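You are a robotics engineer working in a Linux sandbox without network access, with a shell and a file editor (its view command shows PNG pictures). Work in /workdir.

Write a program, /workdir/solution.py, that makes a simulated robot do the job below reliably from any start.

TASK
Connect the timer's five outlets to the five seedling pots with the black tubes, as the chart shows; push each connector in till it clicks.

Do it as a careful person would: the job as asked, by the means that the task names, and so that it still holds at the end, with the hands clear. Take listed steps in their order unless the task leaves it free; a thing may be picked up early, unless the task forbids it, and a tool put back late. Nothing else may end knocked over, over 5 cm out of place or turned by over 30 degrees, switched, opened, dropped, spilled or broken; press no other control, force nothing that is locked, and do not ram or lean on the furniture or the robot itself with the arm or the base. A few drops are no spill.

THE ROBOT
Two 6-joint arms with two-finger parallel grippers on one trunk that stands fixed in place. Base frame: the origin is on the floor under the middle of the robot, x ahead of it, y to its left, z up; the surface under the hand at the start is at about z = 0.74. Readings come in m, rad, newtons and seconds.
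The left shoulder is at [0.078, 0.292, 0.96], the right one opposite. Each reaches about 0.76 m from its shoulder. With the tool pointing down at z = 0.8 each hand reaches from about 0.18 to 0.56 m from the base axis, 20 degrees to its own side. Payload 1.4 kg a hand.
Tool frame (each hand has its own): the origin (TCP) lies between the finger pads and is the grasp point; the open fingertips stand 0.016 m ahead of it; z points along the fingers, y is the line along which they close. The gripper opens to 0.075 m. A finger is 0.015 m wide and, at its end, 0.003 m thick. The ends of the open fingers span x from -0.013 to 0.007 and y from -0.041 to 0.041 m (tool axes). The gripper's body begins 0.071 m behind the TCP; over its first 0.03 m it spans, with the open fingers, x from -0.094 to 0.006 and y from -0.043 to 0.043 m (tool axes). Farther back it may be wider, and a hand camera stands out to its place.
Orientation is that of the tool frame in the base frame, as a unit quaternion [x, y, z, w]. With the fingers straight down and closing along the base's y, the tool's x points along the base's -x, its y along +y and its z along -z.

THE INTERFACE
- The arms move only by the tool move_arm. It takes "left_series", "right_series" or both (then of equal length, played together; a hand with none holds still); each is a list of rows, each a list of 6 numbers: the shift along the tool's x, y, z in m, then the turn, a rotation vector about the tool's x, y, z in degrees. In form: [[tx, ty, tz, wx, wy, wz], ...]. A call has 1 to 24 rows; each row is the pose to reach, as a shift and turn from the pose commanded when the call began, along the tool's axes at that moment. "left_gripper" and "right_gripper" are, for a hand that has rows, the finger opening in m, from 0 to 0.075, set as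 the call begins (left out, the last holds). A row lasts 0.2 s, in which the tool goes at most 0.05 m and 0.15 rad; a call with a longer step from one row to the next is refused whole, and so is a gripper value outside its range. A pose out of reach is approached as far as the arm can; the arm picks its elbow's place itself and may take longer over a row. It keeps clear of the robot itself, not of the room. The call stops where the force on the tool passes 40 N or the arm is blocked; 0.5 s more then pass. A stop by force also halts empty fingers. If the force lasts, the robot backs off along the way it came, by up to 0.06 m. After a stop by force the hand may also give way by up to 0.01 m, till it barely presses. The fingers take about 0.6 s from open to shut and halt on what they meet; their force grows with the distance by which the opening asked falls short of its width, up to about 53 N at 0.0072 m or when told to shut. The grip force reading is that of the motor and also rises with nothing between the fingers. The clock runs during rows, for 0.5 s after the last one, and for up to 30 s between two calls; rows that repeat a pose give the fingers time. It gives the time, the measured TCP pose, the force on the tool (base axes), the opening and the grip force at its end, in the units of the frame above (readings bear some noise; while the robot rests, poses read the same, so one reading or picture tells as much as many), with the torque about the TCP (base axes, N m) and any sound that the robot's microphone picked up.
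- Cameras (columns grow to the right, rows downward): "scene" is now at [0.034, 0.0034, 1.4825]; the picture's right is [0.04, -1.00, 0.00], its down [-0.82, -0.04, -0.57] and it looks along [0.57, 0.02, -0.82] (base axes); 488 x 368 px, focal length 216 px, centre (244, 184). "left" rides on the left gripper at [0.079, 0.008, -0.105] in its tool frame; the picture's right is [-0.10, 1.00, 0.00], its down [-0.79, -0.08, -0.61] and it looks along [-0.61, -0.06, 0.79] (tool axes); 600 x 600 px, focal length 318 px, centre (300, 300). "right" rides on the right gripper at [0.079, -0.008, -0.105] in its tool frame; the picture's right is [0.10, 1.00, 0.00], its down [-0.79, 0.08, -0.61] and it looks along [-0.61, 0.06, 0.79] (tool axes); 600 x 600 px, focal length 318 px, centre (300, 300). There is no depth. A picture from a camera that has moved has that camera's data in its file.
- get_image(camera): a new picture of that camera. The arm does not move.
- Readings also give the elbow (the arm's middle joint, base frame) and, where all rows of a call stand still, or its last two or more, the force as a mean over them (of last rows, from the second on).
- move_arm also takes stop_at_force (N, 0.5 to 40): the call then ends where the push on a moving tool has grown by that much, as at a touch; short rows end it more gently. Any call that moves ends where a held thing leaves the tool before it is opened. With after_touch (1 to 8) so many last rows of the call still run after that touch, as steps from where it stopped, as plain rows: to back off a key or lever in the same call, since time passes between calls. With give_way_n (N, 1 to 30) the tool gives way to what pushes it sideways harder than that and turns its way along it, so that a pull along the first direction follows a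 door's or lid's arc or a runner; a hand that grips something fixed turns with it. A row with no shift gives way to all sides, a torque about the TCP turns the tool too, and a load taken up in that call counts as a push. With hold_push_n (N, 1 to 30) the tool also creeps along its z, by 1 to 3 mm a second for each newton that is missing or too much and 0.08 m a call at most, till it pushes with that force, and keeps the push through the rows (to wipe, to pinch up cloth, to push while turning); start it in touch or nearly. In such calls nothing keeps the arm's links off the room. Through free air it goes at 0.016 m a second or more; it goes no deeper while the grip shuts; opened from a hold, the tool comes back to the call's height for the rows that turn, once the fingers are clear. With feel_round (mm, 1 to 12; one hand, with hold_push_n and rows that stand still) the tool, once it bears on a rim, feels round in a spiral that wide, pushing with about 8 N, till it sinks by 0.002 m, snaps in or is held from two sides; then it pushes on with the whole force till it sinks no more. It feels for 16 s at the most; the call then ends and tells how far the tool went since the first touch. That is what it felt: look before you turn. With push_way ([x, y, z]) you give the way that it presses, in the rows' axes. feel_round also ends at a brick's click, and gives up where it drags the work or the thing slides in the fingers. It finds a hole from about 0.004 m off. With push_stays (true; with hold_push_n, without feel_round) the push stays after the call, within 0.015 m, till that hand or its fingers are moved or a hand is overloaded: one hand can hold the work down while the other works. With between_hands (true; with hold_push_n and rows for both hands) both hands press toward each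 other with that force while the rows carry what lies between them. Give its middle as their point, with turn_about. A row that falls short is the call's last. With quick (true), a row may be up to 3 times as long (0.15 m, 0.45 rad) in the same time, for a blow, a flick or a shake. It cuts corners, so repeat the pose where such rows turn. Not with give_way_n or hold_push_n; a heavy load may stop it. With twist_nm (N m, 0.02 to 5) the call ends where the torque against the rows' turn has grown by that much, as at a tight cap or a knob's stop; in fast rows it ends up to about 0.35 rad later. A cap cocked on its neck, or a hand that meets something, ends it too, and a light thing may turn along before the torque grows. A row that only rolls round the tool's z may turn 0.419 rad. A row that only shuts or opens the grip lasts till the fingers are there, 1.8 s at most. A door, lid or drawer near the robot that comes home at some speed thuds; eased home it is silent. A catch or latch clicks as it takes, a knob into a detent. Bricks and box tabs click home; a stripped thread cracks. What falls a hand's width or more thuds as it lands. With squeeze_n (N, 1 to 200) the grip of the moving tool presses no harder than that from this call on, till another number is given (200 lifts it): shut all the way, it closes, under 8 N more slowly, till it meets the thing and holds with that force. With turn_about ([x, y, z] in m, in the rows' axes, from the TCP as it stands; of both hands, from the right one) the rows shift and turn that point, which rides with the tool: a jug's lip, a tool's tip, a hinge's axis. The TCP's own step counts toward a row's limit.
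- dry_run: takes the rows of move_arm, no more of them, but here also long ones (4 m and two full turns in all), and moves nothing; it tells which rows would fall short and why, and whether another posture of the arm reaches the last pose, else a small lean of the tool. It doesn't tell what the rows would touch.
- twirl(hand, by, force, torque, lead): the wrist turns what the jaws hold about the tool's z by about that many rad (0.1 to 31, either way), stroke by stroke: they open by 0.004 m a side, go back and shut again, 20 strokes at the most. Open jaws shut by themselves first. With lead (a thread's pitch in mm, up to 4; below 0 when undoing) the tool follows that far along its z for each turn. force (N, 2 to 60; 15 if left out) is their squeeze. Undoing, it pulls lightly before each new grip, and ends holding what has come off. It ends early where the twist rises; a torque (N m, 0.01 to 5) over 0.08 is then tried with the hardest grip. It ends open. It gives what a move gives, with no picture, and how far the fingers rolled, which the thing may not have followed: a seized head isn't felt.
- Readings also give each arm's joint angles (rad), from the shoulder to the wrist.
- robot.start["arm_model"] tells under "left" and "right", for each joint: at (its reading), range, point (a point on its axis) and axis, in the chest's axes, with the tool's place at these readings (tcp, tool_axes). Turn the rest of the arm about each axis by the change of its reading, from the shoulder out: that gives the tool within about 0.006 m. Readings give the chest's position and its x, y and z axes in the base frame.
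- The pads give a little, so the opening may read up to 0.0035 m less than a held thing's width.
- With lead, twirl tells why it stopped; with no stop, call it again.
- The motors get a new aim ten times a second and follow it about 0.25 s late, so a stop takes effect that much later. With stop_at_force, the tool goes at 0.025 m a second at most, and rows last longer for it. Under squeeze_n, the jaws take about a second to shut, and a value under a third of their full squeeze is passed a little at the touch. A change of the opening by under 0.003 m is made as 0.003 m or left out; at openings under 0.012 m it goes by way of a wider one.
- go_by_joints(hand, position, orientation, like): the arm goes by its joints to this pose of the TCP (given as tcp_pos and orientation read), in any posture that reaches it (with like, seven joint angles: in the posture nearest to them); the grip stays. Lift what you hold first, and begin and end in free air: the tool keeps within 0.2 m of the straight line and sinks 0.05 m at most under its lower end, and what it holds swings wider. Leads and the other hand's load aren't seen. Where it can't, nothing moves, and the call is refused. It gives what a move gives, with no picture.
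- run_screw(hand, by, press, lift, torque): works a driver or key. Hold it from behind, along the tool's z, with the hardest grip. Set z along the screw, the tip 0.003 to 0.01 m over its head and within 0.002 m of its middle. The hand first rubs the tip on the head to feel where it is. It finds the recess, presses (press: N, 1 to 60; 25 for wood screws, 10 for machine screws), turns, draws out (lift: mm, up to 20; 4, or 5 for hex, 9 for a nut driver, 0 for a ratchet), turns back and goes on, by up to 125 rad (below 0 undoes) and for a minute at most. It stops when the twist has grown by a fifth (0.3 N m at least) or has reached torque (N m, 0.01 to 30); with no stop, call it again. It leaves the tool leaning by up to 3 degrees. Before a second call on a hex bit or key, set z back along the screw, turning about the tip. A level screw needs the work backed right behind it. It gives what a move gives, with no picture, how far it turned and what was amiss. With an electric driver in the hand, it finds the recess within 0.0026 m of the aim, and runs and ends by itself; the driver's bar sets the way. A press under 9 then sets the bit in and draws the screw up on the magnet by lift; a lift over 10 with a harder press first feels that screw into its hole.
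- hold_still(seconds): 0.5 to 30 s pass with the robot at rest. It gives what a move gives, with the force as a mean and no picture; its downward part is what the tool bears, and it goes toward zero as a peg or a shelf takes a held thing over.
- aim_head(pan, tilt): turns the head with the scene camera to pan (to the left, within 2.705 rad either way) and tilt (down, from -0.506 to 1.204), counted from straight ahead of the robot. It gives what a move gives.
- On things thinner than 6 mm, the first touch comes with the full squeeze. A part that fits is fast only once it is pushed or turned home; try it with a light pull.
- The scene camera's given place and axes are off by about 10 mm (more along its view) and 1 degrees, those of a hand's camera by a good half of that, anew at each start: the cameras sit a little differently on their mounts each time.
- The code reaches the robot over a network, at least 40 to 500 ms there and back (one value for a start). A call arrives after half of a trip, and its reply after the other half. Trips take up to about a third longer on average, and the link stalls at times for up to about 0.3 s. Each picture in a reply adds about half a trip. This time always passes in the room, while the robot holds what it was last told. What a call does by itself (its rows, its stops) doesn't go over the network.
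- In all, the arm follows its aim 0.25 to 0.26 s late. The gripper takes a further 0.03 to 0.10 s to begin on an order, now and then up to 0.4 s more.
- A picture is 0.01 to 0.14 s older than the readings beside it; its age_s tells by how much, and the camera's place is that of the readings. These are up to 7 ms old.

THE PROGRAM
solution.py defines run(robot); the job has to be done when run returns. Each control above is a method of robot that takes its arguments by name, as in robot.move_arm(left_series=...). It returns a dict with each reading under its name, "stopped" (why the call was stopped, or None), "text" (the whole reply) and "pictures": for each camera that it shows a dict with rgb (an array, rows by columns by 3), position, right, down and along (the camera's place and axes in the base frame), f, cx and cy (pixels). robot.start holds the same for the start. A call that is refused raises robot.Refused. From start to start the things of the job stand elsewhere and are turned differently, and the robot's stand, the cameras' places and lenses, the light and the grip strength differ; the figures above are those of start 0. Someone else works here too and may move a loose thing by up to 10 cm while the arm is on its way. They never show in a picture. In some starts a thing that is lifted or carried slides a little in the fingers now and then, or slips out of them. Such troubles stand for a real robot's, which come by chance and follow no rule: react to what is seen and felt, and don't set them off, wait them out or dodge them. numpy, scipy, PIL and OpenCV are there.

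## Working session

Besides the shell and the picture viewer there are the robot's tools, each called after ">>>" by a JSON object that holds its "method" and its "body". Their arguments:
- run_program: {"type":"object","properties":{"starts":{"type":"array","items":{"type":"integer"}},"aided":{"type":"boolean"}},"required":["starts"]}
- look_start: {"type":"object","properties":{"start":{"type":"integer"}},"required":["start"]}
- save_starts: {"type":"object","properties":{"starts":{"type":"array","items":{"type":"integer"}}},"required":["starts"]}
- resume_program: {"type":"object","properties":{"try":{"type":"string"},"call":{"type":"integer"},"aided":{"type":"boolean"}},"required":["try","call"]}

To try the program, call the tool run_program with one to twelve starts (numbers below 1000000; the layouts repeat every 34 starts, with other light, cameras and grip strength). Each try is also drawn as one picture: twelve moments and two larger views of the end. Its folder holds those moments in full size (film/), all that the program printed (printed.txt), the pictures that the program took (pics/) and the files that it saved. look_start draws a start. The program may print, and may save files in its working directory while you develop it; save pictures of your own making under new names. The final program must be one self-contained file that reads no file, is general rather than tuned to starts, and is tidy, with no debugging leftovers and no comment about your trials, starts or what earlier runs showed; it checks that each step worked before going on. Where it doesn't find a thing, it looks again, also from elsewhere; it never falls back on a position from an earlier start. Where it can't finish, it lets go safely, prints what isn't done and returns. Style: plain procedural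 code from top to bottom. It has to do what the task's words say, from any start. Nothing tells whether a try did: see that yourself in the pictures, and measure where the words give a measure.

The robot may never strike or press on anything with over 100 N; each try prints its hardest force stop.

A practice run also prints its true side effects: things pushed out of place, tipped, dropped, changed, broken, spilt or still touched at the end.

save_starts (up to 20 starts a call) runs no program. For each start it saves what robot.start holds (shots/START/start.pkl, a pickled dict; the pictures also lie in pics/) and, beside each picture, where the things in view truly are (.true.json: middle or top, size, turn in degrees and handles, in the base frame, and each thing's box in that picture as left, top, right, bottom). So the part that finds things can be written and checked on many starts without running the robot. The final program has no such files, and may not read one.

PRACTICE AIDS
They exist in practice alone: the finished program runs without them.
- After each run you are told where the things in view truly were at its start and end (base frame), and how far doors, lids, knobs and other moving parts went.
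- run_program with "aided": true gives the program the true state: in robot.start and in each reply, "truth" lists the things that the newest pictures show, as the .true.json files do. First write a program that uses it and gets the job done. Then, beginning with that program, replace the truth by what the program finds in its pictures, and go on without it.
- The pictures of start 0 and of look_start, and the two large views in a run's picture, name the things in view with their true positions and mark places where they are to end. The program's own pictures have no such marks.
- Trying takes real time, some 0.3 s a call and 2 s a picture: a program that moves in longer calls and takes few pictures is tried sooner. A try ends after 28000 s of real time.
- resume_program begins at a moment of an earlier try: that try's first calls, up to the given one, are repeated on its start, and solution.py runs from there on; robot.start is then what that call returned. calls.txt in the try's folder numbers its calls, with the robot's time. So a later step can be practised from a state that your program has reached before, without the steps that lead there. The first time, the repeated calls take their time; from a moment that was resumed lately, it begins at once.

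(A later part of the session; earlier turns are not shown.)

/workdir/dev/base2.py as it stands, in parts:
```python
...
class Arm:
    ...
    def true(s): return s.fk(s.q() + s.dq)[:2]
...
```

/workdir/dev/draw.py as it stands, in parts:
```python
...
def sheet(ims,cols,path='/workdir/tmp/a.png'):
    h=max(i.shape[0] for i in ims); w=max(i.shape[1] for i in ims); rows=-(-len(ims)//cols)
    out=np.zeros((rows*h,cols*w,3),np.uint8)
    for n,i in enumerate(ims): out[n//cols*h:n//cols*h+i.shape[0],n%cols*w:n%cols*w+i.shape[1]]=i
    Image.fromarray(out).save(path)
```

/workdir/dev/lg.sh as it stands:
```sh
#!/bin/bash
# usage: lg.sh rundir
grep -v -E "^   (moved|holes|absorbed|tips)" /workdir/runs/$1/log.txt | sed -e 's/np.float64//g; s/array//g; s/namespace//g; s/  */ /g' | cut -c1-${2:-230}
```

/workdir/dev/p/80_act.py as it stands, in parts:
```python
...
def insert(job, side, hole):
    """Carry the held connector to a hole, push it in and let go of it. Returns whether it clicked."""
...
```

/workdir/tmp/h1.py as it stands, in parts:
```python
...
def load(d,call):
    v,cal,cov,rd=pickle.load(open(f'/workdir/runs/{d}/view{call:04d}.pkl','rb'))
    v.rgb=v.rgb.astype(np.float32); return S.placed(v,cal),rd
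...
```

View /workdir/runs/020_start0/film.png

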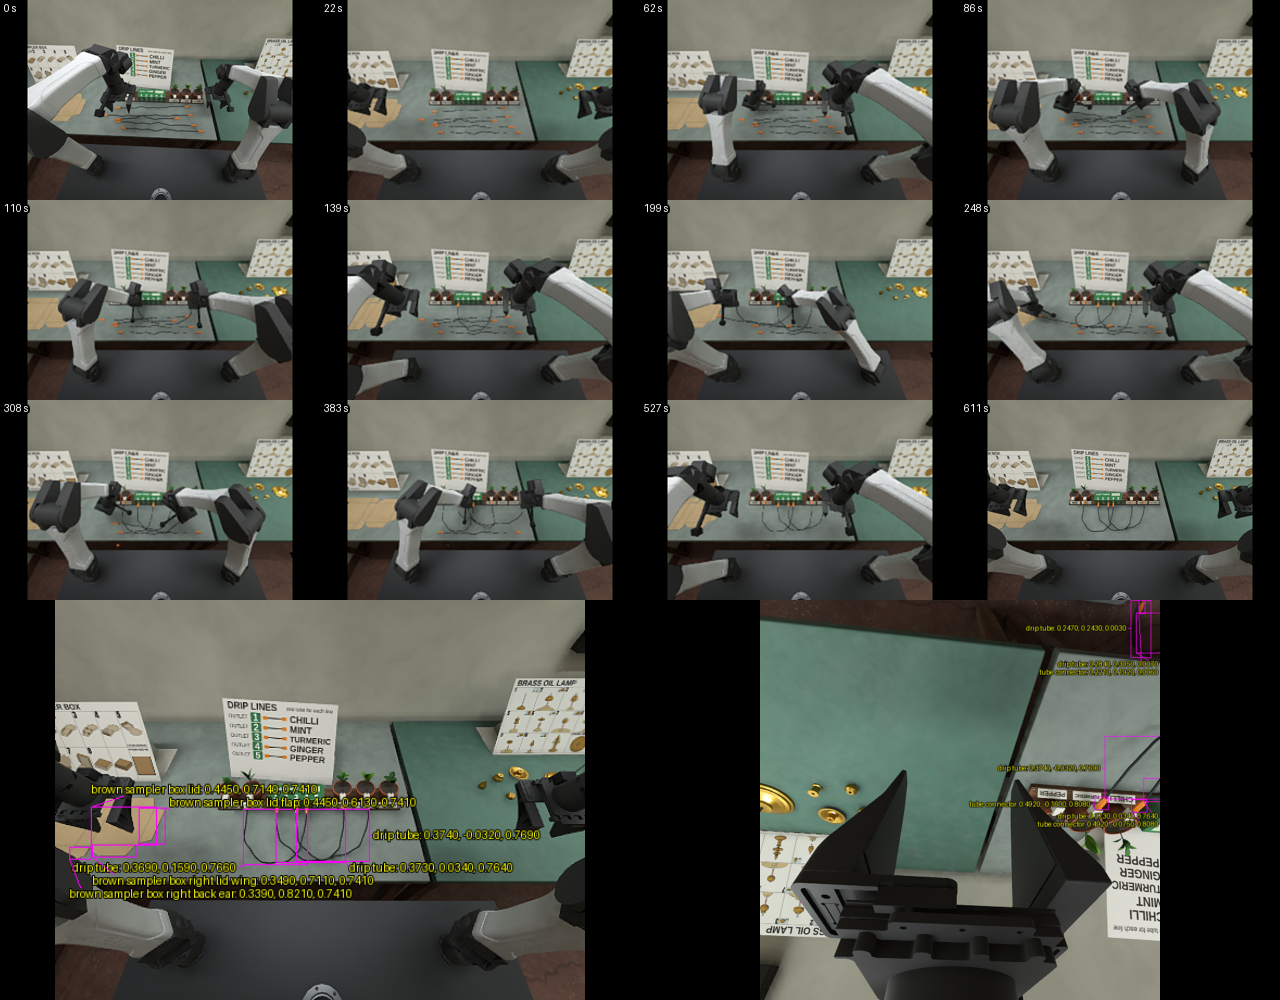

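```bash
cd /workdir; for s in 2 16 5; do echo "=== $s"; dev/lg.sh 020_start$s 170 | grep -v -E "seated|hover|stroke|snap'|touch|push|held|SURVEY 0| grip"; done
```

```text
=== 2
board score 0.6150681 0.44999999999999996 -0.05600000000000005
HANDS ['lr', 'lr', 'lr', 'lr', 'lr', 'l', 'lr', 'r', 'r', 'r'] [ 0.4633 -0.0633 0.7751 -0.008 ]
SURVEY 10 t 39.0 plugged set() ['(-153 -243 2 y-87 c0.09)', '(-180 -169 2 y-85 c0.06)', '(-155 334 2 y94 c0.10)', '(-176 263 2 y88 c0.09)', '(-114 244 3 y93 c0.12)', '(-9
PICK (-96 -262 2 y-87 c0.09) right 0 36.0 0 call 28
 tug [-132. -300.8 55. ] [('(-113 187 3 y88 c0.11)', (0.495))] 6
PICK (-113 187 3 y88 c0.11) left -30 36.0 0 call 42
 JOINED gap 499.6 [0.8, -6.0, -0.4] [2.7, 6.5, -0.5]
INSERT left 0 t 76.4 call 55
INSERT right 7 t 97.1 call 67
SURVEY 8 t 119.6 plugged {0, 7} ['(-153 -244 2 y-86 c0.09)', '(-155 334 2 y94 c0.10)', '(-180 -170 1 y-85 c0.07)', '(-176 263 2 y88 c0.10)', '(-233 -326 1 y-92 c0.07)', '
PICK (-153 -244 2 y-86 c0.09) right 0 36.0 0 call 83
 tug [-149.7 -283.1 55. ] [('(-173 204 2 y94 c0.70)', (0.495))] 5
 tug [-149.5 -333.1 55. ] [('(-172 154 4 y94 c0.53)', (0.495))] 5
 tug [-149.2 -383.1 55. ] [('(-171 109 2 y95 c0.44)', (0.499))] 5
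PICK (-171 109 2 y95 c0.44) left 180 36.0 0 call 101
 tug [-148.7 -432.7 55.1] [('(-169 60 4 y94 c0.67)', (0.5))] 5
 tug [-148.2 -482.7 55.1] [('(-167 10 2 y94 c0.67)', (0.5))] 5
 tug [-147.8 -532.8 55.1] [('(-168 -41 4 y93 c0.41)', (0.499))] 5
PICK (-168 -41 4 y93 c0.41) left 180 36.0 0 call 113
 tug [-148. -584.2 55.4] [('(-173 -91 4 y94 c0.63)', (0.5))] 5
 tug [-147.7 -634.2 55.4] [] 4
 tug [-147.3 -684.2 55.4] [] 4
 tug [-146.9 -734.2 55.4] [] 4
 tug [-146.5 -784.2 55.4] [] 4
 tug [-146.1 -834.2 55.4] [] 4
 tug [-146.1 -834.3 145.4] [] 4
 lay down at (-69 171 0 y78 c0.00)
SURVEY 8 t 216.2 plugged {0, 7} ['(-161 -253 3 y-93 c0.61)', '(-125 -314 1 y-72 c0.08)', '(-154 254 2 y90 c0.09)', '(-234 -326 1 y-92 c0.07)', '(-68 173 2 y75 c0.12)', '(
PICK (-68 173 2 y75 c0.12) left -15 36.0 0 call 142
 tug [-111.9 214.2 55.1] [('(-144 -263 3 y-78 c0.12)', (0.485))] 4
PICK (-144 -263 3 y-78 c0.12) right 0 36.0 0 call 156
 JOINED gap 505.8 [0.9, -6.1, -0.5] [2.7, 6.7, -0.4]
INSERT right 3 t 251.9 call 169
INSERT left 6 t 280.4 call 185
SURVEY 6 t 305.2 plugged {0, 3, 6, 7} ['(-154 253 2 y91 c0.10)', '(-165 -252 2 y-95 c0.10)', '(-234 -326 1 y-92 c0.07)', '(-216 180 2 y88 c0.09)', '(-28 -222 2 y-92 c0.10
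PICK (-154 253 2 y91 c0.10) left -30 36.0 0 call 202
 tug [-154.6 293.8 55.1] [('(-165 -190 2 y-88 c0.09)', (0.491))] 3
PICK (-165 -190 2 y-88 c0.09) right 15 36.0 0 call 216
 JOINED gap 499.9 [-1.0, -7.5, 0.9] [1.5, 5.8, 0.4]
INSERT left 2 t 340.6 call 229
INSERT right 8 t 373.7 call 245
SURVEY 4 t 397.3 plugged {0, 2, 3, 6, 7, 8} ['(-233 -326 1 y-92 c0.08)', '(-215 180 1 y88 c0.09)', '(-27 -222 2 y-91 c0.09)', '(-24 285 2 y89 c0.14)']
PICK (-27 -222 2 y-91 c0.09) right 0 36.0 28 call 260
 lay down at (-25 -222 0 y-90 c0.13)
SURVEY 4 t 421.4 plugged {0, 2, 3, 6, 7, 8} ['(-234 -326 1 y-92 c0.07)', '(-215 181 2 y88 c0.09)', '(-27 -222 2 y-91 c0.10)', '(-23 285 2 y89 c0.13)']
PICK (-23 285 2 y89 c0.13) left 0 12.0 -28 call 275
 lay down at (-59 301 0 y92 c0.00)
PICK (-59 301 0 y92 c0.00) left -15 36.0 0 call 287
 tug [-97.8 339.7 55. ] [('(-34 -138 0 y-78 c0.22)', (0.489))] 2
PICK (-34 -138 0 y-78 c0.22) right 0 36.0 10 call 301
 JOINED gap 497.0 [1.3, -7.5, -0.3] [0.2, 7.9, -1.6]
INSERT right 1 t 472.0 call 314
INSERT left 5 t 499.7 call 328
SURVEY 2 t 524.9 plugged {0, 1, 2, 3, 5, 6, 7, 8} ['(-234 -326 1 y-92 c0.08)', '(-216 180 3 y84 c0.77)']
PICK (-234 -326 1 y-92 c0.08) right 0 36.0 0 call 345
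 tug [-231.9 -368.6 55. ] [('(-222 122 3 y89 c0.36)', (0.497))] 1
 tug [-231.6 -418.5 55. ] [('(-223 71 1 y89 c0.10)', (0.497))] 1
 tug [-231.3 -468.5 55. ] [('(-225 22 1 y90 c0.11)', (0.497))] 1
PICK (-225 22 1 y90 c0.11) left 180 36.0 0 call 363
 tug [-231.1 -519. 55.4] [('(-225 -29 1 y90 c0.11)', (0.497))] 1
 tug [-231. -569. 55.4] [] 0
 tug [-230.8 -619.1 55.4] [] 0
 tug [-230.7 -669.1 55.4] [] 0
 tug [-230.5 -719.1 55.4] [] 0
 tug [-230.4 -769.2 55.4] [] 0
 tug [-230.2 -819.2 55.4] [] 0
 lay down at (-96 137 0 y76 c0.00)
 call 387 t 588.0 ['heard: thud, thud']
 call 388 t 589.5 ['heard: thud']
=== 16
board score 0.6732844 0.566 0.08799999999999997
HANDS ['l', 'l', 'lr', 'lr', 'lr', 'l', 'l', 'lr', 'r', 'r'] [ 0.5524 0.0875 0.7754 -0.0099]
SURVEY 10 t 49.7 plugged set() ['(-139 -227 1 y-97 c0.09)', '(-200 -289 0 y-87 c0.07)', '(-227 217 0 y93 c0.07)', '(-86 -221 1 y-90 c0.08)', '(-98 285 1 y86 c0.11)', '(-1
PICK (-69 -333 -0 y-92 c0.08) right 0 36.0 0 call 28
 tug [-105.3 -372.1 54.6] [('(-53 111 1 y81 c0.53)', (0.493))] 5
 tug [-134.3 -422.4 54.6] [('(-60 59 -0 y80 c0.64)', (0.494))] 5
 tug [-133.6 -472.2 54.6] [('(-69 10 -0 y83 c0.61)', (0.494))] 5
PICK (-69 10 -0 y83 c0.61) left -15 36.0 0 call 46
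 JOINED gap 499.5 [1.4, -7.7, 0.1] [2.5, 5.8, 0.4]
INSERT left 0 t 103.1 call 59
INSERT right 7 t 109.8 call 62
 lay down at (-136 234 -0 y90 c0.00)
SURVEY 9 t 239.9 plugged {7} ['(-200 -289 1 y-87 c0.07)', '(-151 -223 1 y-114 c0.08)', '(-100 282 2 y87 c0.11)', '(-227 217 -0 y93 c0.07)', '(-180 124 1 y91 c0.31)', '(-8
 follow (-136 234 -0 y90 c0.00) [((0.012), '(-132 237 1 y74 c0.12)'), ((0.062), '(-100 282 2 y87 c0.11)'), ((0.093), '(-227 217 -0 y93 c0.07)')]
PICK (-132 237 1 y74 c0.12) left 0 36.0 0 call 121
INSERT left 0 t 257.9 call 131
SURVEY 8 t 288.6 plugged {0, 7} ['(-200 -289 1 y-87 c0.07)', '(-151 -223 1 y-114 c0.08)', '(-227 218 -0 y93 c0.07)', '(-180 123 1 y86 c0.09)', '(-86 -224 1 y-85 c0.09)', 
PICK (-86 -224 1 y-85 c0.09) right 15 36.0 0 call 146
 tug [-127.4 -263.1 54.6] [('(-103 220 1 y85 c0.10)', (0.491))] 4
PICK (-103 220 1 y85 c0.10) left 0 36.0 0 call 160
 JOINED gap 502.4 [2.2, -5.6, -1.1] [1.5, 6.5, -0.8]
INSERT right 3 t 334.8 call 173
 ASTRAY right [-40. 31. -8. -57. 42. -13.] call 196
 ASTRAY right [ 35. -34. 6. 57. -58. -4.] call 204
INSERT left 6 t 432.6 call 218
 lay down at (-124 -254 -0 y-90 c0.00)
SURVEY 7 t 475.8 plugged {0, 6, 7} ['(-200 -289 1 y-87 c0.07)', '(-151 -223 1 y-114 c0.19)', '(-227 218 0 y93 c0.08)', '(-180 123 1 y85 c0.09)', '(-167 -383 -0 y-88 c0.08
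 follow (-124 -254 -0 y-90 c0.00) [((0.01), '(-121 -247 2 y-82 c0.12)'), ((0.051), '(-151 -223 1 y-114 c0.19)'), ((0.085), '(-200 -289 1 y-87 c0.07)')]
PICK (-121 -247 2 y-82 c0.12) right 0 36.0 0 call 239
 lay down at (-80 -251 -0 y-84 c0.00)
SURVEY 7 t 505.8 plugged {0, 6, 7} ['(-200 -289 0 y-87 c0.07)', '(-151 -223 1 y-114 c0.08)', '(-227 218 1 y93 c0.08)', '(-180 123 1 y85 c0.09)', '(-167 -383 0 y-88 c0.07)
 follow (-80 -251 -0 y-84 c0.00) [((0.015), '(-77 -240 -0 y-73 c0.13)'), ((0.089), '(-151 -223 1 y-114 c0.08)'), ((0.127), '(-200 -289 0 y-87 c0.07)')]
PICK (-77 -240 -0 y-73 c0.13) right 15 36.0 0 call 255
 lay down at (-111 -213 -0 y-88 c0.00)
SURVEY 7 t 535.2 plugged {0, 6, 7} ['(-200 -289 0 y-87 c0.08)', '(-151 -223 2 y-114 c0.09)', '(-226 218 -0 y93 c0.08)', '(-180 123 1 y86 c0.09)', '(-168 -383 0 y-88 c0.08
 follow (-111 -213 -0 y-88 c0.00) [((0.016), '(-105 -212 1 y-64 c0.12)'), ((0.052), '(-151 -223 2 y-114 c0.09)'), ((0.117), '(-200 -289 0 y-87 c0.08)')]
PICK (-105 -212 1 y-64 c0.12) right 0 36.0 0 call 271
 lay down at (-50 -246 -0 y-80 c0.00)
SURVEY 7 t 564.6 plugged {0, 6, 7} ['(-200 -289 1 y-87 c0.07)', '(-151 -223 2 y-114 c0.08)', '(-227 218 1 y93 c0.08)', '(-180 123 1 y85 c0.09)', '(-167 -384 -0 y-88 c0.08
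 follow (-50 -246 -0 y-80 c0.00) [((0.011), '(-55 -238 -0 y-75 c0.19)'), ((0.117), '(-151 -223 2 y-114 c0.08)'), ((0.158), '(-200 -289 1 y-87 c0.07)')]
PICK (-55 -238 -0 y-75 c0.19) right 0 36.0 10 call 287
 lay down at (-79 -251 -0 y-84 c0.00)
SURVEY 7 t 593.4 plugged {0, 6, 7} ['(-200 -289 1 y-87 c0.08)', '(-151 -223 1 y-114 c0.08)', '(-226 218 0 y93 c0.08)', '(-179 123 1 y85 c0.09)', '(-167 -383 0 y-88 c0.08)
 follow (-79 -251 -0 y-84 c0.00) [((0.009), '(-79 -244 -0 y-78 c0.17)'), ((0.089), '(-151 -223 1 y-114 c0.08)'), ((0.128), '(-200 -289 1 y-87 c0.08)')]
PICK (-79 -244 -0 y-78 c0.17) left -15 36.0 0 call 303
 lay down at (-123 -254 -0 y-90 c0.00)
SURVEY 7 t 628.2 plugged {0, 6, 7} ['(-151 -223 2 y-114 c0.53)', '(-200 -289 0 y-87 c0.07)', '(-227 218 1 y93 c0.08)', '(-180 123 2 y85 c0.10)', '(-167 -383 0 y-88 c0.08)
 follow (-123 -254 -0 y-90 c0.00) [((0.01), '(-127 -248 2 y-83 c0.15)'), ((0.051), '(-151 -223 2 y-114 c0.53)'), ((0.086), '(-200 -289 0 y-87 c0.07)')]
PICK (-127 -248 2 y-83 c0.15) left 0 36.0 0 call 320
 lay down at (-99 -192 -0 y-86 c0.00)
SURVEY 7 t 660.5 plugged {0, 6, 7} ['(-200 -289 1 y-87 c0.08)', '(-227 218 1 y93 c0.08)', '(-180 123 2 y85 c0.09)', '(-151 -223 1 y-114 c0.08)', '(-167 -383 0 y-88 c0.08)
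 follow (-99 -192 -0 y-86 c0.00) [((0.023), '(-107 -196 2 y-51 c0.12)'), ((0.072), '(-151 -223 1 y-114 c0.08)'), ((0.14), '(-200 -289 1 y-87 c0.08)')]
PICK (-107 -196 2 y-51 c0.12) right 0 36.0 0 call 337
INSERT right 3 t 678.2 call 347
SURVEY 6 t 719.6 plugged {0, 3, 6, 7} ['(-200 -289 1 y-87 c0.09)', '(-151 -223 1 y-114 c0.08)', '(-227 218 1 y92 c0.08)', '(-167 -383 -0 y-88 c0.08)', '(-48 265 1 y91 c0.
PICK (-48 265 1 y91 c0.11) left -15 36.0 0 call 366
 lay down at (-88 271 -0 y96 c0.00)
PICK (-88 271 -0 y96 c0.00) left 0 36.0 0 call 379
 tug [-125.5 313.1 54.6] [('(-139 -177 1 y-94 c0.09)', (0.497))] 3
PICK (-139 -177 1 y-94 c0.09) right 30 36.0 0 call 393
 JOINED gap 497.8 [2.3, -6.5, -0.3] [0.1, 5.2, -0.6]
INSERT left 2 t 783.8 call 406
INSERT right 8 t 818.8 call 422
SURVEY 4 t 854.5 plugged {0, 2, 3, 6, 7, 8} ['(-200 -289 1 y-87 c0.07)', '(-180 123 1 y83 c0.10)', '(-227 218 1 y92 c0.08)', '(-167 -383 0 y-88 c0.08)']
PICK (-167 -383 0 y-88 c0.08) right 0 36.0 0 call 440
 tug [-163.8 -423.4 54.6] [('(-189 67 1 y86 c0.45)', (0.498))] 2
 tug [-162.9 -473.4 54.6] [('(-197 18 2 y90 c0.60)', (0.5))] 2
 tug [-162.1 -523.4 54.6] [('(-201 -31 2 y92 c0.56)', (0.501))] 2
PICK (-201 -31 2 y92 c0.56) left -30 36.0 10 call 458
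 call 468 t 906.6 ['heard: thud']
=== 5
board score 0.59216034 0.514 -0.06400000000000006
HANDS ['lr', 'lr', 'lr', 'lr', 'lr', 'l', 'lr', 'r', 'r', 'r'] [ 0.51 -0.0622 0.7752 0.0002]
SURVEY 10 t 39.4 plugged set() ['(-223 -223 0 y-90 c0.06)', '(-140 226 1 y91 c0.08)', '(-223 284 0 y89 c0.06)', '(-197 208 1 y92 c0.07)', '(-183 -299 0 y-88 c0.08)', '(-1
PICK (-49 159 0 y89 c0.08) left -15 36.0 0 call 28
 lay down at (-83 186 -0 y92 c0.00)
PICK (-83 186 -0 y92 c0.00) left -15 36.0 0 call 41
 tug [-118.3 220.1 54.9] [('(-138 -261 1 y-90 c0.27)', (0.489))] 5
PICK (-138 -261 1 y-90 c0.27) right 0 36.0 0 call 55
 tug [-139.9 269.3 55.3] [('(-142 -215 2 y-89 c0.59)', (0.492))] 6
 tug [-139.9 319.3 55.3] [('(-144 -165 1 y-89 c0.57)', (0.492))] 6
 tug [-139.9 369.3 55.3] [('(-149 -114 1 y-94 c0.51)', (0.491))] 6
PICK (-149 -114 1 y-94 c0.51) right 30 36.0 0 call 67
 JOINED gap 498.0 [-0.8, -5.7, -0.1] [2.2, 7.8, -0.7]
INSERT left 0 t 114.0 call 80
INSERT right 7 t 147.2 call 96
 lay down at (-116 -327 -0 y-88 c0.00)
SURVEY 9 t 162.4 plugged {0} ['(-224 284 1 y89 c0.06)', '(-222 -223 -0 y-90 c0.05)', '(-197 208 1 y92 c0.06)', '(-182 -299 -0 y-88 c0.07)', '(-167 180 1 y91 c0.07)', '(-1
 follow (-117 -327 -0 y-88 c0.00) [((0.018), '(-111 -330 0 y-61 c0.07)'), ((0.04), '(-88 -315 -0 y-66 c0.08)'), ((0.072), '(-182 -299 -0 y-88 c0.07)')]
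PICK (-111 -330 0 y-61 c0.07) right 0 36.0 0 call 106
INSERT right 7 t 177.5 call 116
SURVEY 8 t 202.1 plugged {0, 7} ['(-223 -223 0 y-90 c0.05)', '(-223 285 1 y89 c0.06)', '(-183 -299 0 y-88 c0.07)', '(-197 209 1 y92 c0.07)', '(-167 180 1 y88 c0.07)', '(-
PICK (-58 -380 -0 y-85 c0.08) right 0 36.0 0 call 131
 tug [-102.2 -422.4 54.9] [('(-114 73 1 y93 c0.09)', (0.503))] 4
PICK (-114 73 1 y93 c0.09) left -30 36.0 0 call 145
 lay down at (-70 54 -0 y86 c0.00)
PICK (-70 54 -0 y86 c0.00) left -30 36.0 0 call 158
 JOINED gap 479.5 [2.3, -13.5, -4.1] [3.3, 1.4, -0.6]
INSERT right 3 t 255.4 call 171
 call 172 t 259.6 ['heard: pop, pop']
 LOST left
SURVEY 9 t 284.1 plugged {3} ['(-197 209 2 y88 c0.68)', '(-234 284 1 y94 c0.06)', '(-223 -223 0 y-90 c0.06)', '(-182 -298 -0 y-85 c0.08)', '(-96 408 2 y139 c0.09)', '(-10
 follow (-78 314 131 y62 c0.00) [((0.039), '(-107 290 0 y58 c0.14)'), ((0.126), '(-96 408 2 y139 c0.09)'), ((0.169), '(-197 209 2 y88 c0.68)')]
PICK (-107 290 0 y58 c0.14) left 0 36.0 0 call 187
INSERT left 6 t 298.2 call 197
SURVEY 8 t 335.1 plugged {3, 6} ['(-198 208 3 y87 c0.75)', '(-234 285 0 y95 c0.06)', '(-223 -223 0 y-90 c0.06)', '(-183 -298 0 y-85 c0.08)', '(-99 409 2 y140 c0.09)', '(-
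PICK (-252 502 1 y106 c0.17) left 0 36.0 0 call 220
 tug [-248.4 546.2 54.9] [('(-201 53 0 y-86 c0.39)', (0.503))] 3
 tug [-248.2 596.2 54.9] [] 2
 tug [-248.1 646.2 54.9] [] 2
 tug [-248. 696.2 54.9] [] 2
 tug [-247.8 746.2 54.9] [] 2
 tug [-247.7 796.2 54.9] [] 2
 tug [-247.6 846.2 54.9] [] 2
PICK (-223 -223 0 y-90 c0.06) right 15 36.0 0 call 246
 JOINED gap 547.7 [0.7, -0.3, 1.0] [1.9, 1.6, -0.6]
 lay down at (-171 405 -0 y84 c0.00)
 call 261 t 393.2 ['stopped in row 10 (left hand): the force on the tool passed its limit at 40 N (the readings are from after the stop); the commanded pose is now the me
 lay down at (-161 -83 -0 y-82 c0.00)
SURVEY 8 t 407.3 plugged {3, 6} ['(-191 388 6 y117 c0.24)', '(-208 209 1 y87 c0.07)', '(-183 -298 0 y-85 c0.09)', '(-159 -93 2 y-65 c0.07)', '(-205 256 2 y-121 c0.08)', '
PICK (-159 -93 2 y-65 c0.07) right 0 36.0 0 call 270
 tug [-161.5 -130.5 54.9] [('(-217 347 1 y87 c0.07)', (0.488))] 6
PICK (-217 347 1 y87 c0.07) left 0 36.0 0 call 284
 JOINED gap 503.5 [1.9, -7.4, 1.3] [1.3, 6.9, -0.8]
INSERT left 0 t 444.0 call 297
INSERT right 7 t 469.9 call 310
SURVEY 6 t 502.5 plugged {0, 3, 6, 7} ['(-183 -297 1 y-85 c0.07)', '(-200 371 3 y126 c0.09)', '(-208 209 1 y88 c0.07)', '(-206 257 1 y-122 c0.07)', '(-190 108 -0 y-103 c0
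PICK (-183 -297 1 y-85 c0.07) right 0 36.0 0 call 329
 tug [-179. -337.3 54.9] [('(-210 148 1 y91 c0.08)', (0.493))] 5
PICK (-210 148 1 y91 c0.08) left -30 36.0 10 call 343
 lay down at (-109 131 -0 y82 c0.00)
PICK (-109 131 -0 y82 c0.00) left -15 36.0 0 call 356
 JOINED gap 501.1 [0.8, -6.8, -1.0] [1.7, 6.6, 0.0]
INSERT left 2 t 557.5 call 371
INSERT right 8 t 588.0 call 389
SURVEY 4 t 612.8 plugged {0, 2, 3, 6, 7, 8} ['(-206 257 1 y-122 c0.08)', '(-201 368 3 y126 c0.09)', '(-190 106 0 y-104 c0.57)', '(-85 395 2 y148 c0.11)']
PICK (-85 395 2 y148 c0.11) left 180 36.0 0 call 406
 lay down at (-57 459 -0 y136 c0.00)
PICK (-57 459 -0 y136 c0.00) left -30 36.0 0 call 418
 tug [-93.3 492.8 54.9] [] 0
 tug [-133.2 542.9 54.9] [] 0
 tug [-138.3 592.9 54.9] [] 0
 tug [-138.2 642.9 54.9] [] 0
 tug [-138.1 692.9 54.9] [] 0
 tug [-137.9 742.9 54.9] [] 0
 tug [-137.8 792.9 54.9] [] 0
 lay down at (-218 -46 -0 y-128 c0.00)
 call 447 t 670.1 ['the left forearm leant on something, up to 47 N', 'hardest press of base, trunk or arm so far: 44 N', 'stopped in row 11 (left hand): the arm was bloc
 call 449 t 673.2 ['hardest press of base, trunk or arm so far: 44 N']
 call 450 t 674.6 ['hardest press of base, trunk or arm so far: 44 N']
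 call 451 t 679.3 ['hardest press of base, trunk or arm so far: 44 N']
SURVEY 4 t 679.3 plugged {0, 2, 3, 6, 7, 8} ['(-217 329 14 y5 c0.61)', '(-196 280 2 y-69 c0.08)', '(-134 138 3 y173 c0.15)', '(-232 331 1 y-159 c0.21)']
PICK (-196 280 2 y-69 c0.08) right 180 36.0 0 call 453
 call 454 t 683.7 ['hardest press of base, trunk or arm so far: 44 N']
 call 455 t 689.2 ['hardest press of base, trunk or arm so far: 44 N']
 ASTRAY right [ 14. -50. 86. -48. 14. 10.] call 455
 call 456 t 690.3 ['hardest press of base, trunk or arm so far: 44 N']
 call 458 t 693.3 ['hardest press of base, trunk or arm so far: 44 N']
 call 459 t 694.1 ['hardest press of base, trunk or arm so far: 44 N']
 call 460 t 695.0 ['hardest press of base, trunk or arm so far: 44 N']
 call 461 t 695.8 ['hardest press of base, trunk or arm so far: 44 N']
 call 462 t 696.8 ['hardest press of base, trunk or arm so far: 44 N']
 call 463 t 698.2 ['hardest press of base, trunk or arm so far: 44 N']
 call 464 t 699.5 ['hardest press of base, trunk or arm so far: 44 N']
 lay down at (-207 234 -0 y-76 c0.00)
 call 465 t 702.7 ['hardest press of base, trunk or arm so far: 44 N', 'stopped in row 6 (right hand): the force on the tool passed its limit at 40 N (the readings are fr
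 call 467 t 705.8 ['hardest press of base, trunk or arm so far: 44 N']
 call 468 t 707.3 ['hardest press of base, trunk or arm so far: 44 N']
 call 469 t 712.3 ['hardest press of base, trunk or arm so far: 44 N']
SURVEY 4 t 712.3 plugged {0, 2, 3, 6, 7, 8} ['(-227 294 13 y31 c0.63)', '(-208 235 2 y-71 c0.08)', '(-247 292 3 y-151 c0.15)', '(-121 157 -0 y-172 c0.07)']
PICK (-247 292 3 y-151 c0.15) right 180 36.0 0 call 471
 call 472 t 716.9 ['hardest press of base, trunk or arm so far: 44 N']
 call 473 t 721.3 ['hardest press of base, trunk or arm so far: 44 N']
 call 475 t 724.0 ["right hand out of reach, approached as far as the arm can: row 1 (row 1: the arm would meet the robot's body; short by 0.004 m and 0.0 rad)", 'hardest
 call 477 t 726.9 ['hardest press of base, trunk or arm so far: 44 N']
 call 478 t 728.5 ['hardest press of base, trunk or arm so far: 44 N']
 call 479 t 733.0 ['hardest press of base, trunk or arm so far: 44 N']
 ASTRAY right [ 19. 40. -37. 7. 19. 8.] call 479
 call 480 t 734.0 ['hardest press of base, trunk or arm so far: 44 N']
SURVEY 4 t 734.0 plugged {0, 2, 3, 6, 7, 8} ['(-227 294 13 y31 c0.64)', '(-208 235 1 y-71 c0.07)', '(-247 292 3 y-151 c0.13)', '(-121 158 -0 y-174 c0.08)']
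PICK (-247 292 3 y-151 c0.13) right 160 36.0 0 call 482
 call 483 t 738.5 ['hardest press of base, trunk or arm so far: 44 N']
 call 484 t 743.4 ['hardest press of base, trunk or arm so far: 44 N']
 ASTRAY right [ 18. -72. 138. -76. 6. 13.] call 484
 call 485 t 744.5 ['hardest press of base, trunk or arm so far: 44 N']
 call 487 t 746.0 ['hardest press of base, trunk or arm so far: 44 N']
 call 488 t 747.5 ['hardest press of base, trunk or arm so far: 44 N']
 call 489 t 752.2 ['hardest press of base, trunk or arm so far: 44 N']
SURVEY 4 t 752.2 plugged {0, 2, 3, 6, 7, 8} ['(-227 294 12 y32 c0.65)', '(-208 235 2 y-71 c0.08)', '(-247 292 3 y-151 c0.15)', '(-122 157 1 y-173 c0.11)']
PICK (-208 235 2 y-71 c0.08) right 180 36.0 0 call 491
 call 492 t 756.6 ['hardest press of base, trunk or arm so far: 44 N']
 call 493 t 761.3 ['hardest press of base, trunk or arm so far: 44 N']
 call 495 t 764.0 ['hardest press of base, trunk or arm so far: 44 N']
 call 496 t 764.9 ['hardest press of base, trunk or arm so far: 44 N']
 call 497 t 765.7 ['hardest press of base, trunk or arm so far: 44 N']
 call 498 t 766.6 ['hardest press of base, trunk or arm so far: 44 N']
 call 499 t 767.5 ['hardest press of base, trunk or arm so far: 44 N']
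 call 500 t 768.9 ['hardest press of base, trunk or arm so far: 44 N']
 call 501 t 770.1 ['hardest press of base, trunk or arm so far: 44 N']
 lay down at (-161 232 -0 y-68 c0.00)
 call 502 t 773.6 ['hardest press of base, trunk or arm so far: 44 N']
 call 503 t 775.5 ['hardest press of base, trunk or arm so far: 44 N']
 call 504 t 777.0 ['hardest press of base, trunk or arm so far: 44 N']
 call 505 t 782.3 ['hardest press of base, trunk or arm so far: 44 N']
SURVEY 4 t 782.3 plugged {0, 2, 3, 6, 7, 8} ['(-179 292 -0 y-127 c0.57)', '(-158 231 2 y-63 c0.09)', '(-205 282 2 y-137 c0.21)', '(-121 158 -0 y-172 c0.06)']
PICK (-158 231 2 y-63 c0.09) right 30 36.0 10 call 507
 call 508 t 786.2 ['hardest press of base, trunk or arm so far: 44 N']
 call 509 t 790.8 ['hardest press of base, trunk or arm so far: 44 N']
 ASTRAY right [ -4. 24. -54. 37. 1. -1.] call 509
 call 510 t 791.9 ['hardest press of base, trunk or arm so far: 44 N']
 call 512 t 794.8 ['hardest press of base, trunk or arm so far: 44 N']
 call 513 t 795.7 ['hardest press of base, trunk or arm so far: 44 N']
 call 514 t 796.6 ['hardest press of base, trunk or arm so far: 44 N']
 call 515 t 797.5 ['hardest press of base, trunk or arm so far: 44 N']
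 call 516 t 798.3 ['hardest press of base, trunk or arm so far: 44 N']
 call 517 t 799.8 ['hardest press of base, trunk or arm so far: 44 N']
 call 518 t 801.4 ['hardest press of base, trunk or arm so far: 44 N']
 call 519 t 802.9 ['hardest press of base, trunk or arm so far: 44 N']
 call 520 t 804.2 ['left hand out of reach, approached as far as the arm can: row 3 (row 3: the arm would meet the other arm; short by 0.024 m and 0.0 rad)', 'hardest pre
SURVEY 4 t 805.9 plugged {0, 2, 3, 6, 7, 8} ['(-133 248 3 y-33 c0.10)', '(-123 160 -0 y-175 c0.68)', '(-181 290 0 y-121 c0.86)', '(-211 276 1 y-135 c0.84)']
PICK (-133 248 3 y-33 c0.10) right 30 36.0 0 call 523
 call 524 t 809.7 ['hardest press of base, trunk or arm so far: 44 N']
 call 525 t 811.9 ['hardest press of base, trunk or arm so far: 44 N']
 ASTRAY right [ 1. 16. -80. 37. 0. -6.] call 525
 call 526 t 813.0 ['hardest press of base, trunk or arm so far: 44 N']
 call 528 t 815.8 ['hardest press of base, trunk or arm so far: 44 N']
 call 529 t 816.7 ['hardest press of base, trunk or arm so far: 44 N']
 call 530 t 817.5 ['hardest press of base, trunk or arm so far: 44 N']
 call 531 t 818.4 ['hardest press of base, trunk or arm so far: 44 N']
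 call 532 t 819.2 ['hardest press of base, trunk or arm so far: 44 N']
 call 533 t 820.7 ['hardest press of base, trunk or arm so far: 44 N']
 call 534 t 822.0 ['hardest press of base, trunk or arm so far: 44 N']
 call 536 t 823.8 ['left hand out of reach, approached as far as the arm can: row 5 (row 5: the arm would meet the other arm; short by 0.017 m and 0.017 rad)', 'hardest p
 call 539 t 827.8 ['hardest press of base, trunk or arm so far: 44 N']
 tug [-144.1 194. 54.9] [] 1
 call 541 t 830.4 ['heard: thud', 'hardest press of base, trunk or arm so far: 44 N']
 tug [-144.5 144. 54.9] [] 2
 call 543 t 832.6 ['hardest press of base, trunk or arm so far: 44 N']
 tug [-144.8 94. 54.9] [] 2
 call 545 t 835.1 ['hardest press of base, trunk or arm so far: 44 N']
 tug [-145.1 44. 54.9] [] 2
 call 547 t 837.8 ['hardest press of base, trunk or arm so far: 44 N']
 tug [-145.4 -6. 54.9] [] 2
 call 549 t 840.4 ['hardest press of base, trunk or arm so far: 44 N']
 tug [-145.7 -56. 54.9] [] 2
 call 551 t 842.7 ['hardest press of base, trunk or arm so far: 44 N']
 tug [-146. -106. 54.9] [] 2
 lay down at (-65 253 -0 y12 c0.00)
 call 553 t 845.3 ['hardest press of base, trunk or arm so far: 44 N']
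 call 554 t 850.6 ['hardest press of base, trunk or arm so far: 44 N']
 call 555 t 852.0 ['hardest press of base, trunk or arm so far: 44 N']
 call 556 t 853.7 ['hardest press of base, trunk or arm so far: 44 N']
 call 557 t 858.6 ['hardest press of base, trunk or arm so far: 44 N']
SURVEY 3 t 858.6 plugged {0, 2, 3, 6, 7, 8} ['(-202 309 -0 y-150 c0.05)', '(-61 258 0 y25 c0.08)', '(-121 158 -0 y-172 c0.15)']
PICK (-61 258 0 y25 c0.08) left 0 36.0 0 call 559
 call 560 t 863.0 ['hardest press of base, trunk or arm so far: 44 N']
 call 562 t 864.8 ['hardest press of base, trunk or arm so far: 44 N']
 call 563 t 865.7 ['hardest press of base, trunk or arm so far: 44 N']
 call 564 t 866.5 ['hardest press of base, trunk or arm so far: 44 N']
 call 565 t 867.4 ['hardest press of base, trunk or arm so far: 44 N']
 call 566 t 868.2 ['hardest press of base, trunk or arm so far: 44 N']
 call 567 t 869.7 ['hardest press of base, trunk or arm so far: 44 N']
 call 568 t 871.0 ['hardest press of base, trunk or arm so far: 44 N']
 call 570 t 872.2 ['hardest press of base, trunk or arm so far: 44 N']
 call 572 t 874.4 ['hardest press of base, trunk or arm so far: 44 N']
 tug [-110.2 303.4 54.9] [] 1
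 call 574 t 876.6 ['hardest press of base, trunk or arm so far: 44 N']
 tug [-137.9 353.6 54.9] [] 1
 call 576 t 878.7 ['hardest press of base, trunk or arm so far: 44 N']
 tug [-137.6 403.6 54.9] [] 1
 call 578 t 880.8 ['hardest press of base, trunk or arm so far: 44 N']
 tug [-137.3 453.6 54.9] [] 1
 call 580 t 882.9 ['hardest press of base, trunk or arm so far: 44 N']
 tug [-137. 503.6 54.9] [] 1
 call 582 t 885.1 ['hardest press of base, trunk or arm so far: 44 N']
 tug [-136.8 553.6 54.9] [] 1
 call 584 t 887.3 ['hardest press of base, trunk or arm so far: 44 N']
 tug [-136.5 603.6 54.9] [] 1
 lay down at (-70 294 -0 y-10 c0.00)
 call 586 t 892.9 ['hardest press of base, trunk or arm so far: 44 N', 'stopped in row 20 (left hand): the force on the tool passed its limit at 40 N (the readings are fr
 call 588 t 896.0 ['hardest press of base, trunk or arm so far: 44 N']
 call 589 t 897.5 ['hardest press of base, trunk or arm so far: 44 N']
 call 590 t 900.0 ['hardest press of base, trunk or arm so far: 44 N']
 ASTRAY left [ 27. -27. 40. -9. 8. 37.] call 590
 call 592 t 903.3 ['hardest press of base, trunk or arm so far: 44 N']
```

```bash
cd /workdir; ls shots | head -50 | tr '\n' ' '; ls shots/0 shots/0/pics; python3 - <<'E'
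import json,glob
f=sorted(glob.glob('shots/0/pics/*scene*.true.json'))[0]
t=json.load(open(f))
L=t if isinstance(t,list) else t.get('things',t)
for o in L:
    if 'tube' in str(o.get('name','')): print({k:v for k,v in o.items() if k!='box'})
E
cat dev/draw.py
```

```text
0 1 10 11 12 13 14 15 16 17 18 19 2 20 21 22 23 24 25 26 27 28 29 3 30 31 32 33 34 35 4 5 6 7 8 9 shots/0:
pics
start.pkl

shots/0/pics:
000_left.json
000_left.png
000_left.true.json
000_right.json
000_right.png
000_right.true.json
000_scene.json
000_scene.png
000_scene.true.json
{'name': 'drip tube', 'centre': [0.294, 0.009, 0.743], 'corners': [[0.295, -0.225, 0.746], [0.295, -0.225, 0.746], [0.294, 0.243, 0.746], [0.294, 0.243, 0.746]], 'top_z': 0.746}
{'name': 'tube connector', 'centre': [0.294, 0.263, 0.746], 'size': [0.014, 0.012, 0.042], 'yaw': 0.0, 'tilt': 90, 'foot_top_z': [0.74, 0.752]}
{'name': 'tube connector', 'centre': [0.295, -0.245, 0.746], 'size': [0.014, 0.012, 0.042], 'yaw': -180.0, 'tilt': 90, 'foot_top_z': [0.74, 0.752]}
{'name': 'drip tube', 'centre': [0.336, 0.051, 0.743], 'corners': [[0.332, -0.183, 0.746], [0.332, -0.183, 0.746], [0.34, 0.285, 0.746], [0.34, 0.285, 0.746]], 'top_z': 0.746}
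{'name': 'tube connector', 'centre': [0.34, 0.305, 0.746], 'size': [0.014, 0.012, 0.042], 'yaw': -1.0, 'tilt': 90, 'foot_top_z': [0.74, 0.752]}
{'name': 'tube connector', 'centre': [0.332, -0.203, 0.746], 'size': [0.014, 0.012, 0.042], 'yaw': 179.0, 'tilt': 90, 'foot_top_z': [0.74, 0.752]}
{'name': 'drip tube', 'centre': [0.381, 0.158, 0.744], 'corners': [[0.378, -0.075, 0.746], [0.385, 0.391, 0.746], [0.385, 0.391, 0.746], [0.378, -0.075, 0.746]], 'top_z': 0.747}
{'name': 'tube connector', 'centre': [0.384, 0.411, 0.746], 'size': [0.014, 0.012, 0.042], 'yaw': 2.0, 'tilt': 90, 'foot_top_z': [0.74, 0.752]}
{'name': 'tube connector', 'centre': [0.379, -0.095, 0.746], 'size': [0.014, 0.012, 0.042], 'yaw': -177.0, 'tilt': 90, 'foot_top_z': [0.74, 0.752]}
{'name': 'drip tube', 'centre': [0.391, 0.062, 0.743], 'corners': [[0.407, -0.171, 0.746], [0.407, -0.171, 0.746], [0.358, 0.293, 0.746], [0.358, 0.293, 0.746]], 'top_z': 0.746}
{'name': 'tube connector', 'centre': [0.355, 0.313, 0.746], 'size': [0.014, 0.012, 0.042], 'yaw': 10.0, 'tilt': 90, 'foot_top_z': [0.74, 0.752]}
{'name': 'tube connector', 'centre': [0.408, -0.191, 0.746], 'size': [0.014, 0.012, 0.042], 'yaw': -177.0, 'tilt': 90, 'foot_top_z': [0.74, 0.752]}
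{'name': 'drip tube', 'centre': [0.462, 0.083, 0.743], 'corners': [[0.478, -0.151, 0.746], [0.478, -0.151, 0.746], [0.446, 0.316, 0.746], [0.446, 0.316, 0.746]], 'top_z': 0.746}
{'name': 'tube connector', 'centre': [0.445, 0.336, 0.746], 'size': [0.014, 0.012, 0.042], 'yaw': 4.0, 'tilt': 90, 'foot_top_z': [0.74, 0.752]}
{'name': 'tube connector', 'centre': [0.48, -0.171, 0.746], 'size': [0.014, 0.012, 0.042], 'yaw': -176.0, 'tilt': 90, 'foot_top_z': [0.74, 0.752]}
import sys,pickle,numpy as np,cv2
sys.path.insert(0,'/workdir/dev'); import build; S=build.load()
from types import SimpleNamespace as NS
from PIL import Image
def outline(v,fits,box=None,k=4,roll=0,label=True):
    x0,y0,x1,y1=box or (0,0,600,600)
    im=cv2.resize(np.clip(v.rgb,0,255).astype(np.uint8)[y0:y1,x0:x1],None,fx=k,fy=k,interpolation=cv2.INTER_CUBIC)
    a=np.radians(roll+np.arange(0,360,60))
    for f in fits:
        for rings in (S.BODY,S.NIPPLE):
            p=np.array([[s,r*np.cos(t),r*np.sin(t)] for s,r in rings for t in a])
            c=(S.project(v,f.centre+p@f.axes.T)-[x0,y0]+0.5)*k-0.5
            cv2.polylines(im,[(cv2.convexHull(c.astype(np.float32))*16).astype(np.int32)],True,(0,255,255),1,cv2.LINE_AA,4)
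    return np.ascontiguousarray(im[::-1,::-1])
def around(v,p,r):
    c=np.clip(S.project(v,p).round().astype(int),r,600-r); return (c[0]-r,c[1]-r,c[0]+r,c[1]+r)
def sheet(ims,cols,path='/workdir/tmp/a.png'):
    h=max(i.shape[0] for i in ims); w=max(i.shape[1] for i in ims); rows=-(-len(ims)//cols)
    out=np.zeros((rows*h,cols*w,3),np.uint8)
    for n,i in enumerate(ims): out[n//cols*h:n//cols*h+i.shape[0],n%cols*w:n%cols*w+i.shape[1]]=i
    Image.fromarray(out).save(path)
```

```bash
cd /workdir; for s in 0 1 2 3 5 16; do dev/lg.sh 020_start$s 150 | grep -A4 -E "^PICK" | grep -v -E "hardest|seated" | awk -v s=$s '/^PICK/{if(b!=""&&!g)print s": "b; b=$0; g=0; next} /grip/{g=1} /hover|call/{b=b" | "$0} END{if(!g)print s": "b}' ; done | cut -c1-260 | head -30
```

```text
0: PICK (-152 175 0 y87 c0.08) left 0 36.0 0 call 208 |  hover None call 210
0: PICK (-222 14 1 y88 c0.08) left 180 36.0 0 call 278 |  hover ('(-222 11 -0 y-93 c0.53)', ([ 0. , -2.4, -1.5]), (0.41)) call 280
1: PICK (-191 -261 4 y-108 c0.20) right 30 36.0 0 call 255 |  hover None call 257
1: PICK (-157 -65 0 y-89 c0.65) right 30 36.0 0 call 269 |  hover None call 271
1: PICK (-143 84 2 y-82 c0.10) right 180 36.0 0 call 281 |  hover ('(-147 89 0 y96 c0.53)', ([-3.5, 5.2, -2.4]), (0.58)) call 283
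2: PICK (-171 109 2 y95 c0.44) left 180 36.0 0 call 101 |  hover ('(-169 106 0 y-85 c0.54)', ([ 1.7, -2.7, -2.4]), (0.4)) call 103
2: PICK (-168 -41 4 y93 c0.41) left 180 36.0 0 call 113 |  hover ('(-166 -43 0 y-87 c0.56)', ([ 2.4, -2.4, -3.7]), (0.39)) call 115
2: PICK (-225 22 1 y90 c0.11) left 180 36.0 0 call 363 |  hover ('(-224 20 0 y-91 c0.48)', ([ 0.8, -1.7, -0.6]), (0.36)) call 365
3: PICK (-188 24 2 y105 c0.22) left 180 36.0 0 call 215 |  hover ('(-187 24 1 y-74 c0.51)', ([ 0.1, -0.2, -1. ]), (0.47)) call 217
3: PICK (-237 -279 -1 y-87 c0.10) right 30 36.0 0 call 367 |  hover ('(-239 -279 -1 y-85 c0.28)', ([-1.8, 0.8, 0. ]), (0.48)) call 369 |  call 370 t 559.6 ["right hand out of reach, approached as far as the arm can: row 2 (row 2: the arm would meet the robot's
3: PICK (-242 -229 1 y-88 c0.11) right 30 36.0 0 call 377 |  hover ('(-244 -228 -1 y-85 c0.39)', ([-1.9, 1. , -1.5]), (0.41)) call 379 |  call 380 t 573.3 ["right hand out of reach, approached as far as the arm can: row 1 (row 1: the arm would meet the robot's
5: PICK (-138 -261 1 y-90 c0.27) right 0 36.0 0 call 55 |  hover None call 57
5: PICK (-196 280 2 y-69 c0.08) right 180 36.0 0 call 453 |  ASTRAY right [ 14. -50. 86. -48. 14. 10.] call 455
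5: PICK (-247 292 3 y-151 c0.15) right 180 36.0 0 call 471 |  hover ('(-250 292 -0 y-151 c0.87)', ([-3.1, -0.1, -3.2]), (0.65)) call 474 |  call 475 t 724.0 ["right hand out of reach, approached as far as the arm can: row 1 (row 1: the arm would meet the robot
5: PICK (-247 292 3 y-151 c0.13) right 160 36.0 0 call 482 |  ASTRAY right [ 18. -72. 138. -76. 6. 13.] call 484
5: PICK (-208 235 2 y-71 c0.08) right 180 36.0 0 call 491 |  hover ('(-214 236 1 y-74 c0.46)', ([-5.6, 1.3, -0.2]), (0.78)) call 494
5: PICK (-158 231 2 y-63 c0.09) right 30 36.0 10 call 507 |  ASTRAY right [ -4. 24. -54. 37. 1. -1.] call 509
5: PICK (-133 248 3 y-33 c0.10) right 30 36.0 0 call 523 |  ASTRAY right [ 1. 16. -80. 37. 0. -6.] call 525
5: PICK (-61 258 0 y25 c0.08) left 0 36.0 0 call 559 |  hover ('(-63 259 3 y26 c0.22)', ([-1.6, 0.3, 2.5]), (0.8)) call 561
```

```bash
cd /workdir; cat tmp/t9.py | head -20; python3 - <<'E'
import sys; sys.path.insert(0,'dev'); sys.path.insert(0,'tmp')
from draw import *
import pickle
ims=[]
for r,c in [('020_start0',210),('020_start1',257),('020_start1',271),('020_start5',57),('020_start0',280),('020_start2',103)]:
    v,cal,cov,rd=pickle.load(open('runs/%s/view%04d.pkl'%(r,c),'rb'))
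    ims.append(cv2.resize(np.ascontiguousarray(v.rgb[::-1,::-1][100:600,50:550]),(420,420),interpolation=cv2.INTER_AREA))
sheet(ims,3)
E
```

```text
import sys,re; sys.path.insert(0,'/workdir/dev')
from draw import *
def load(d,call):
    v,cal,cov,r=pickle.load(open('/workdir/runs/%s/view%04d.pkl'%(d,call),'rb')); v.rgb=v.rgb.astype(np.float32); return S.placed(v,cal),cal,cov,r
if __name__=='__main__':
  ims=[]
  for d in ('016_start0','016_start2','016_start23'):
    calls=[int(x) for x in re.findall(r'held .* call (\d+)',open('runs/%s/log.txt'%d).read())]
    for c in calls[:4]:
        v,cal,cov,r=load(d,c); h=S.usual_hold(); S.classify(v,0.55)
        f=S.fit_connector(v,v.tcp+v.tool@h.centre,v.tool@h.axes,[0.002, 0.0007, 0.002, 0.05, 0.03],30.)
        ims.append(outline(v,[f],around(v,f.centre,36),5,30))
  sheet(ims,4)
```

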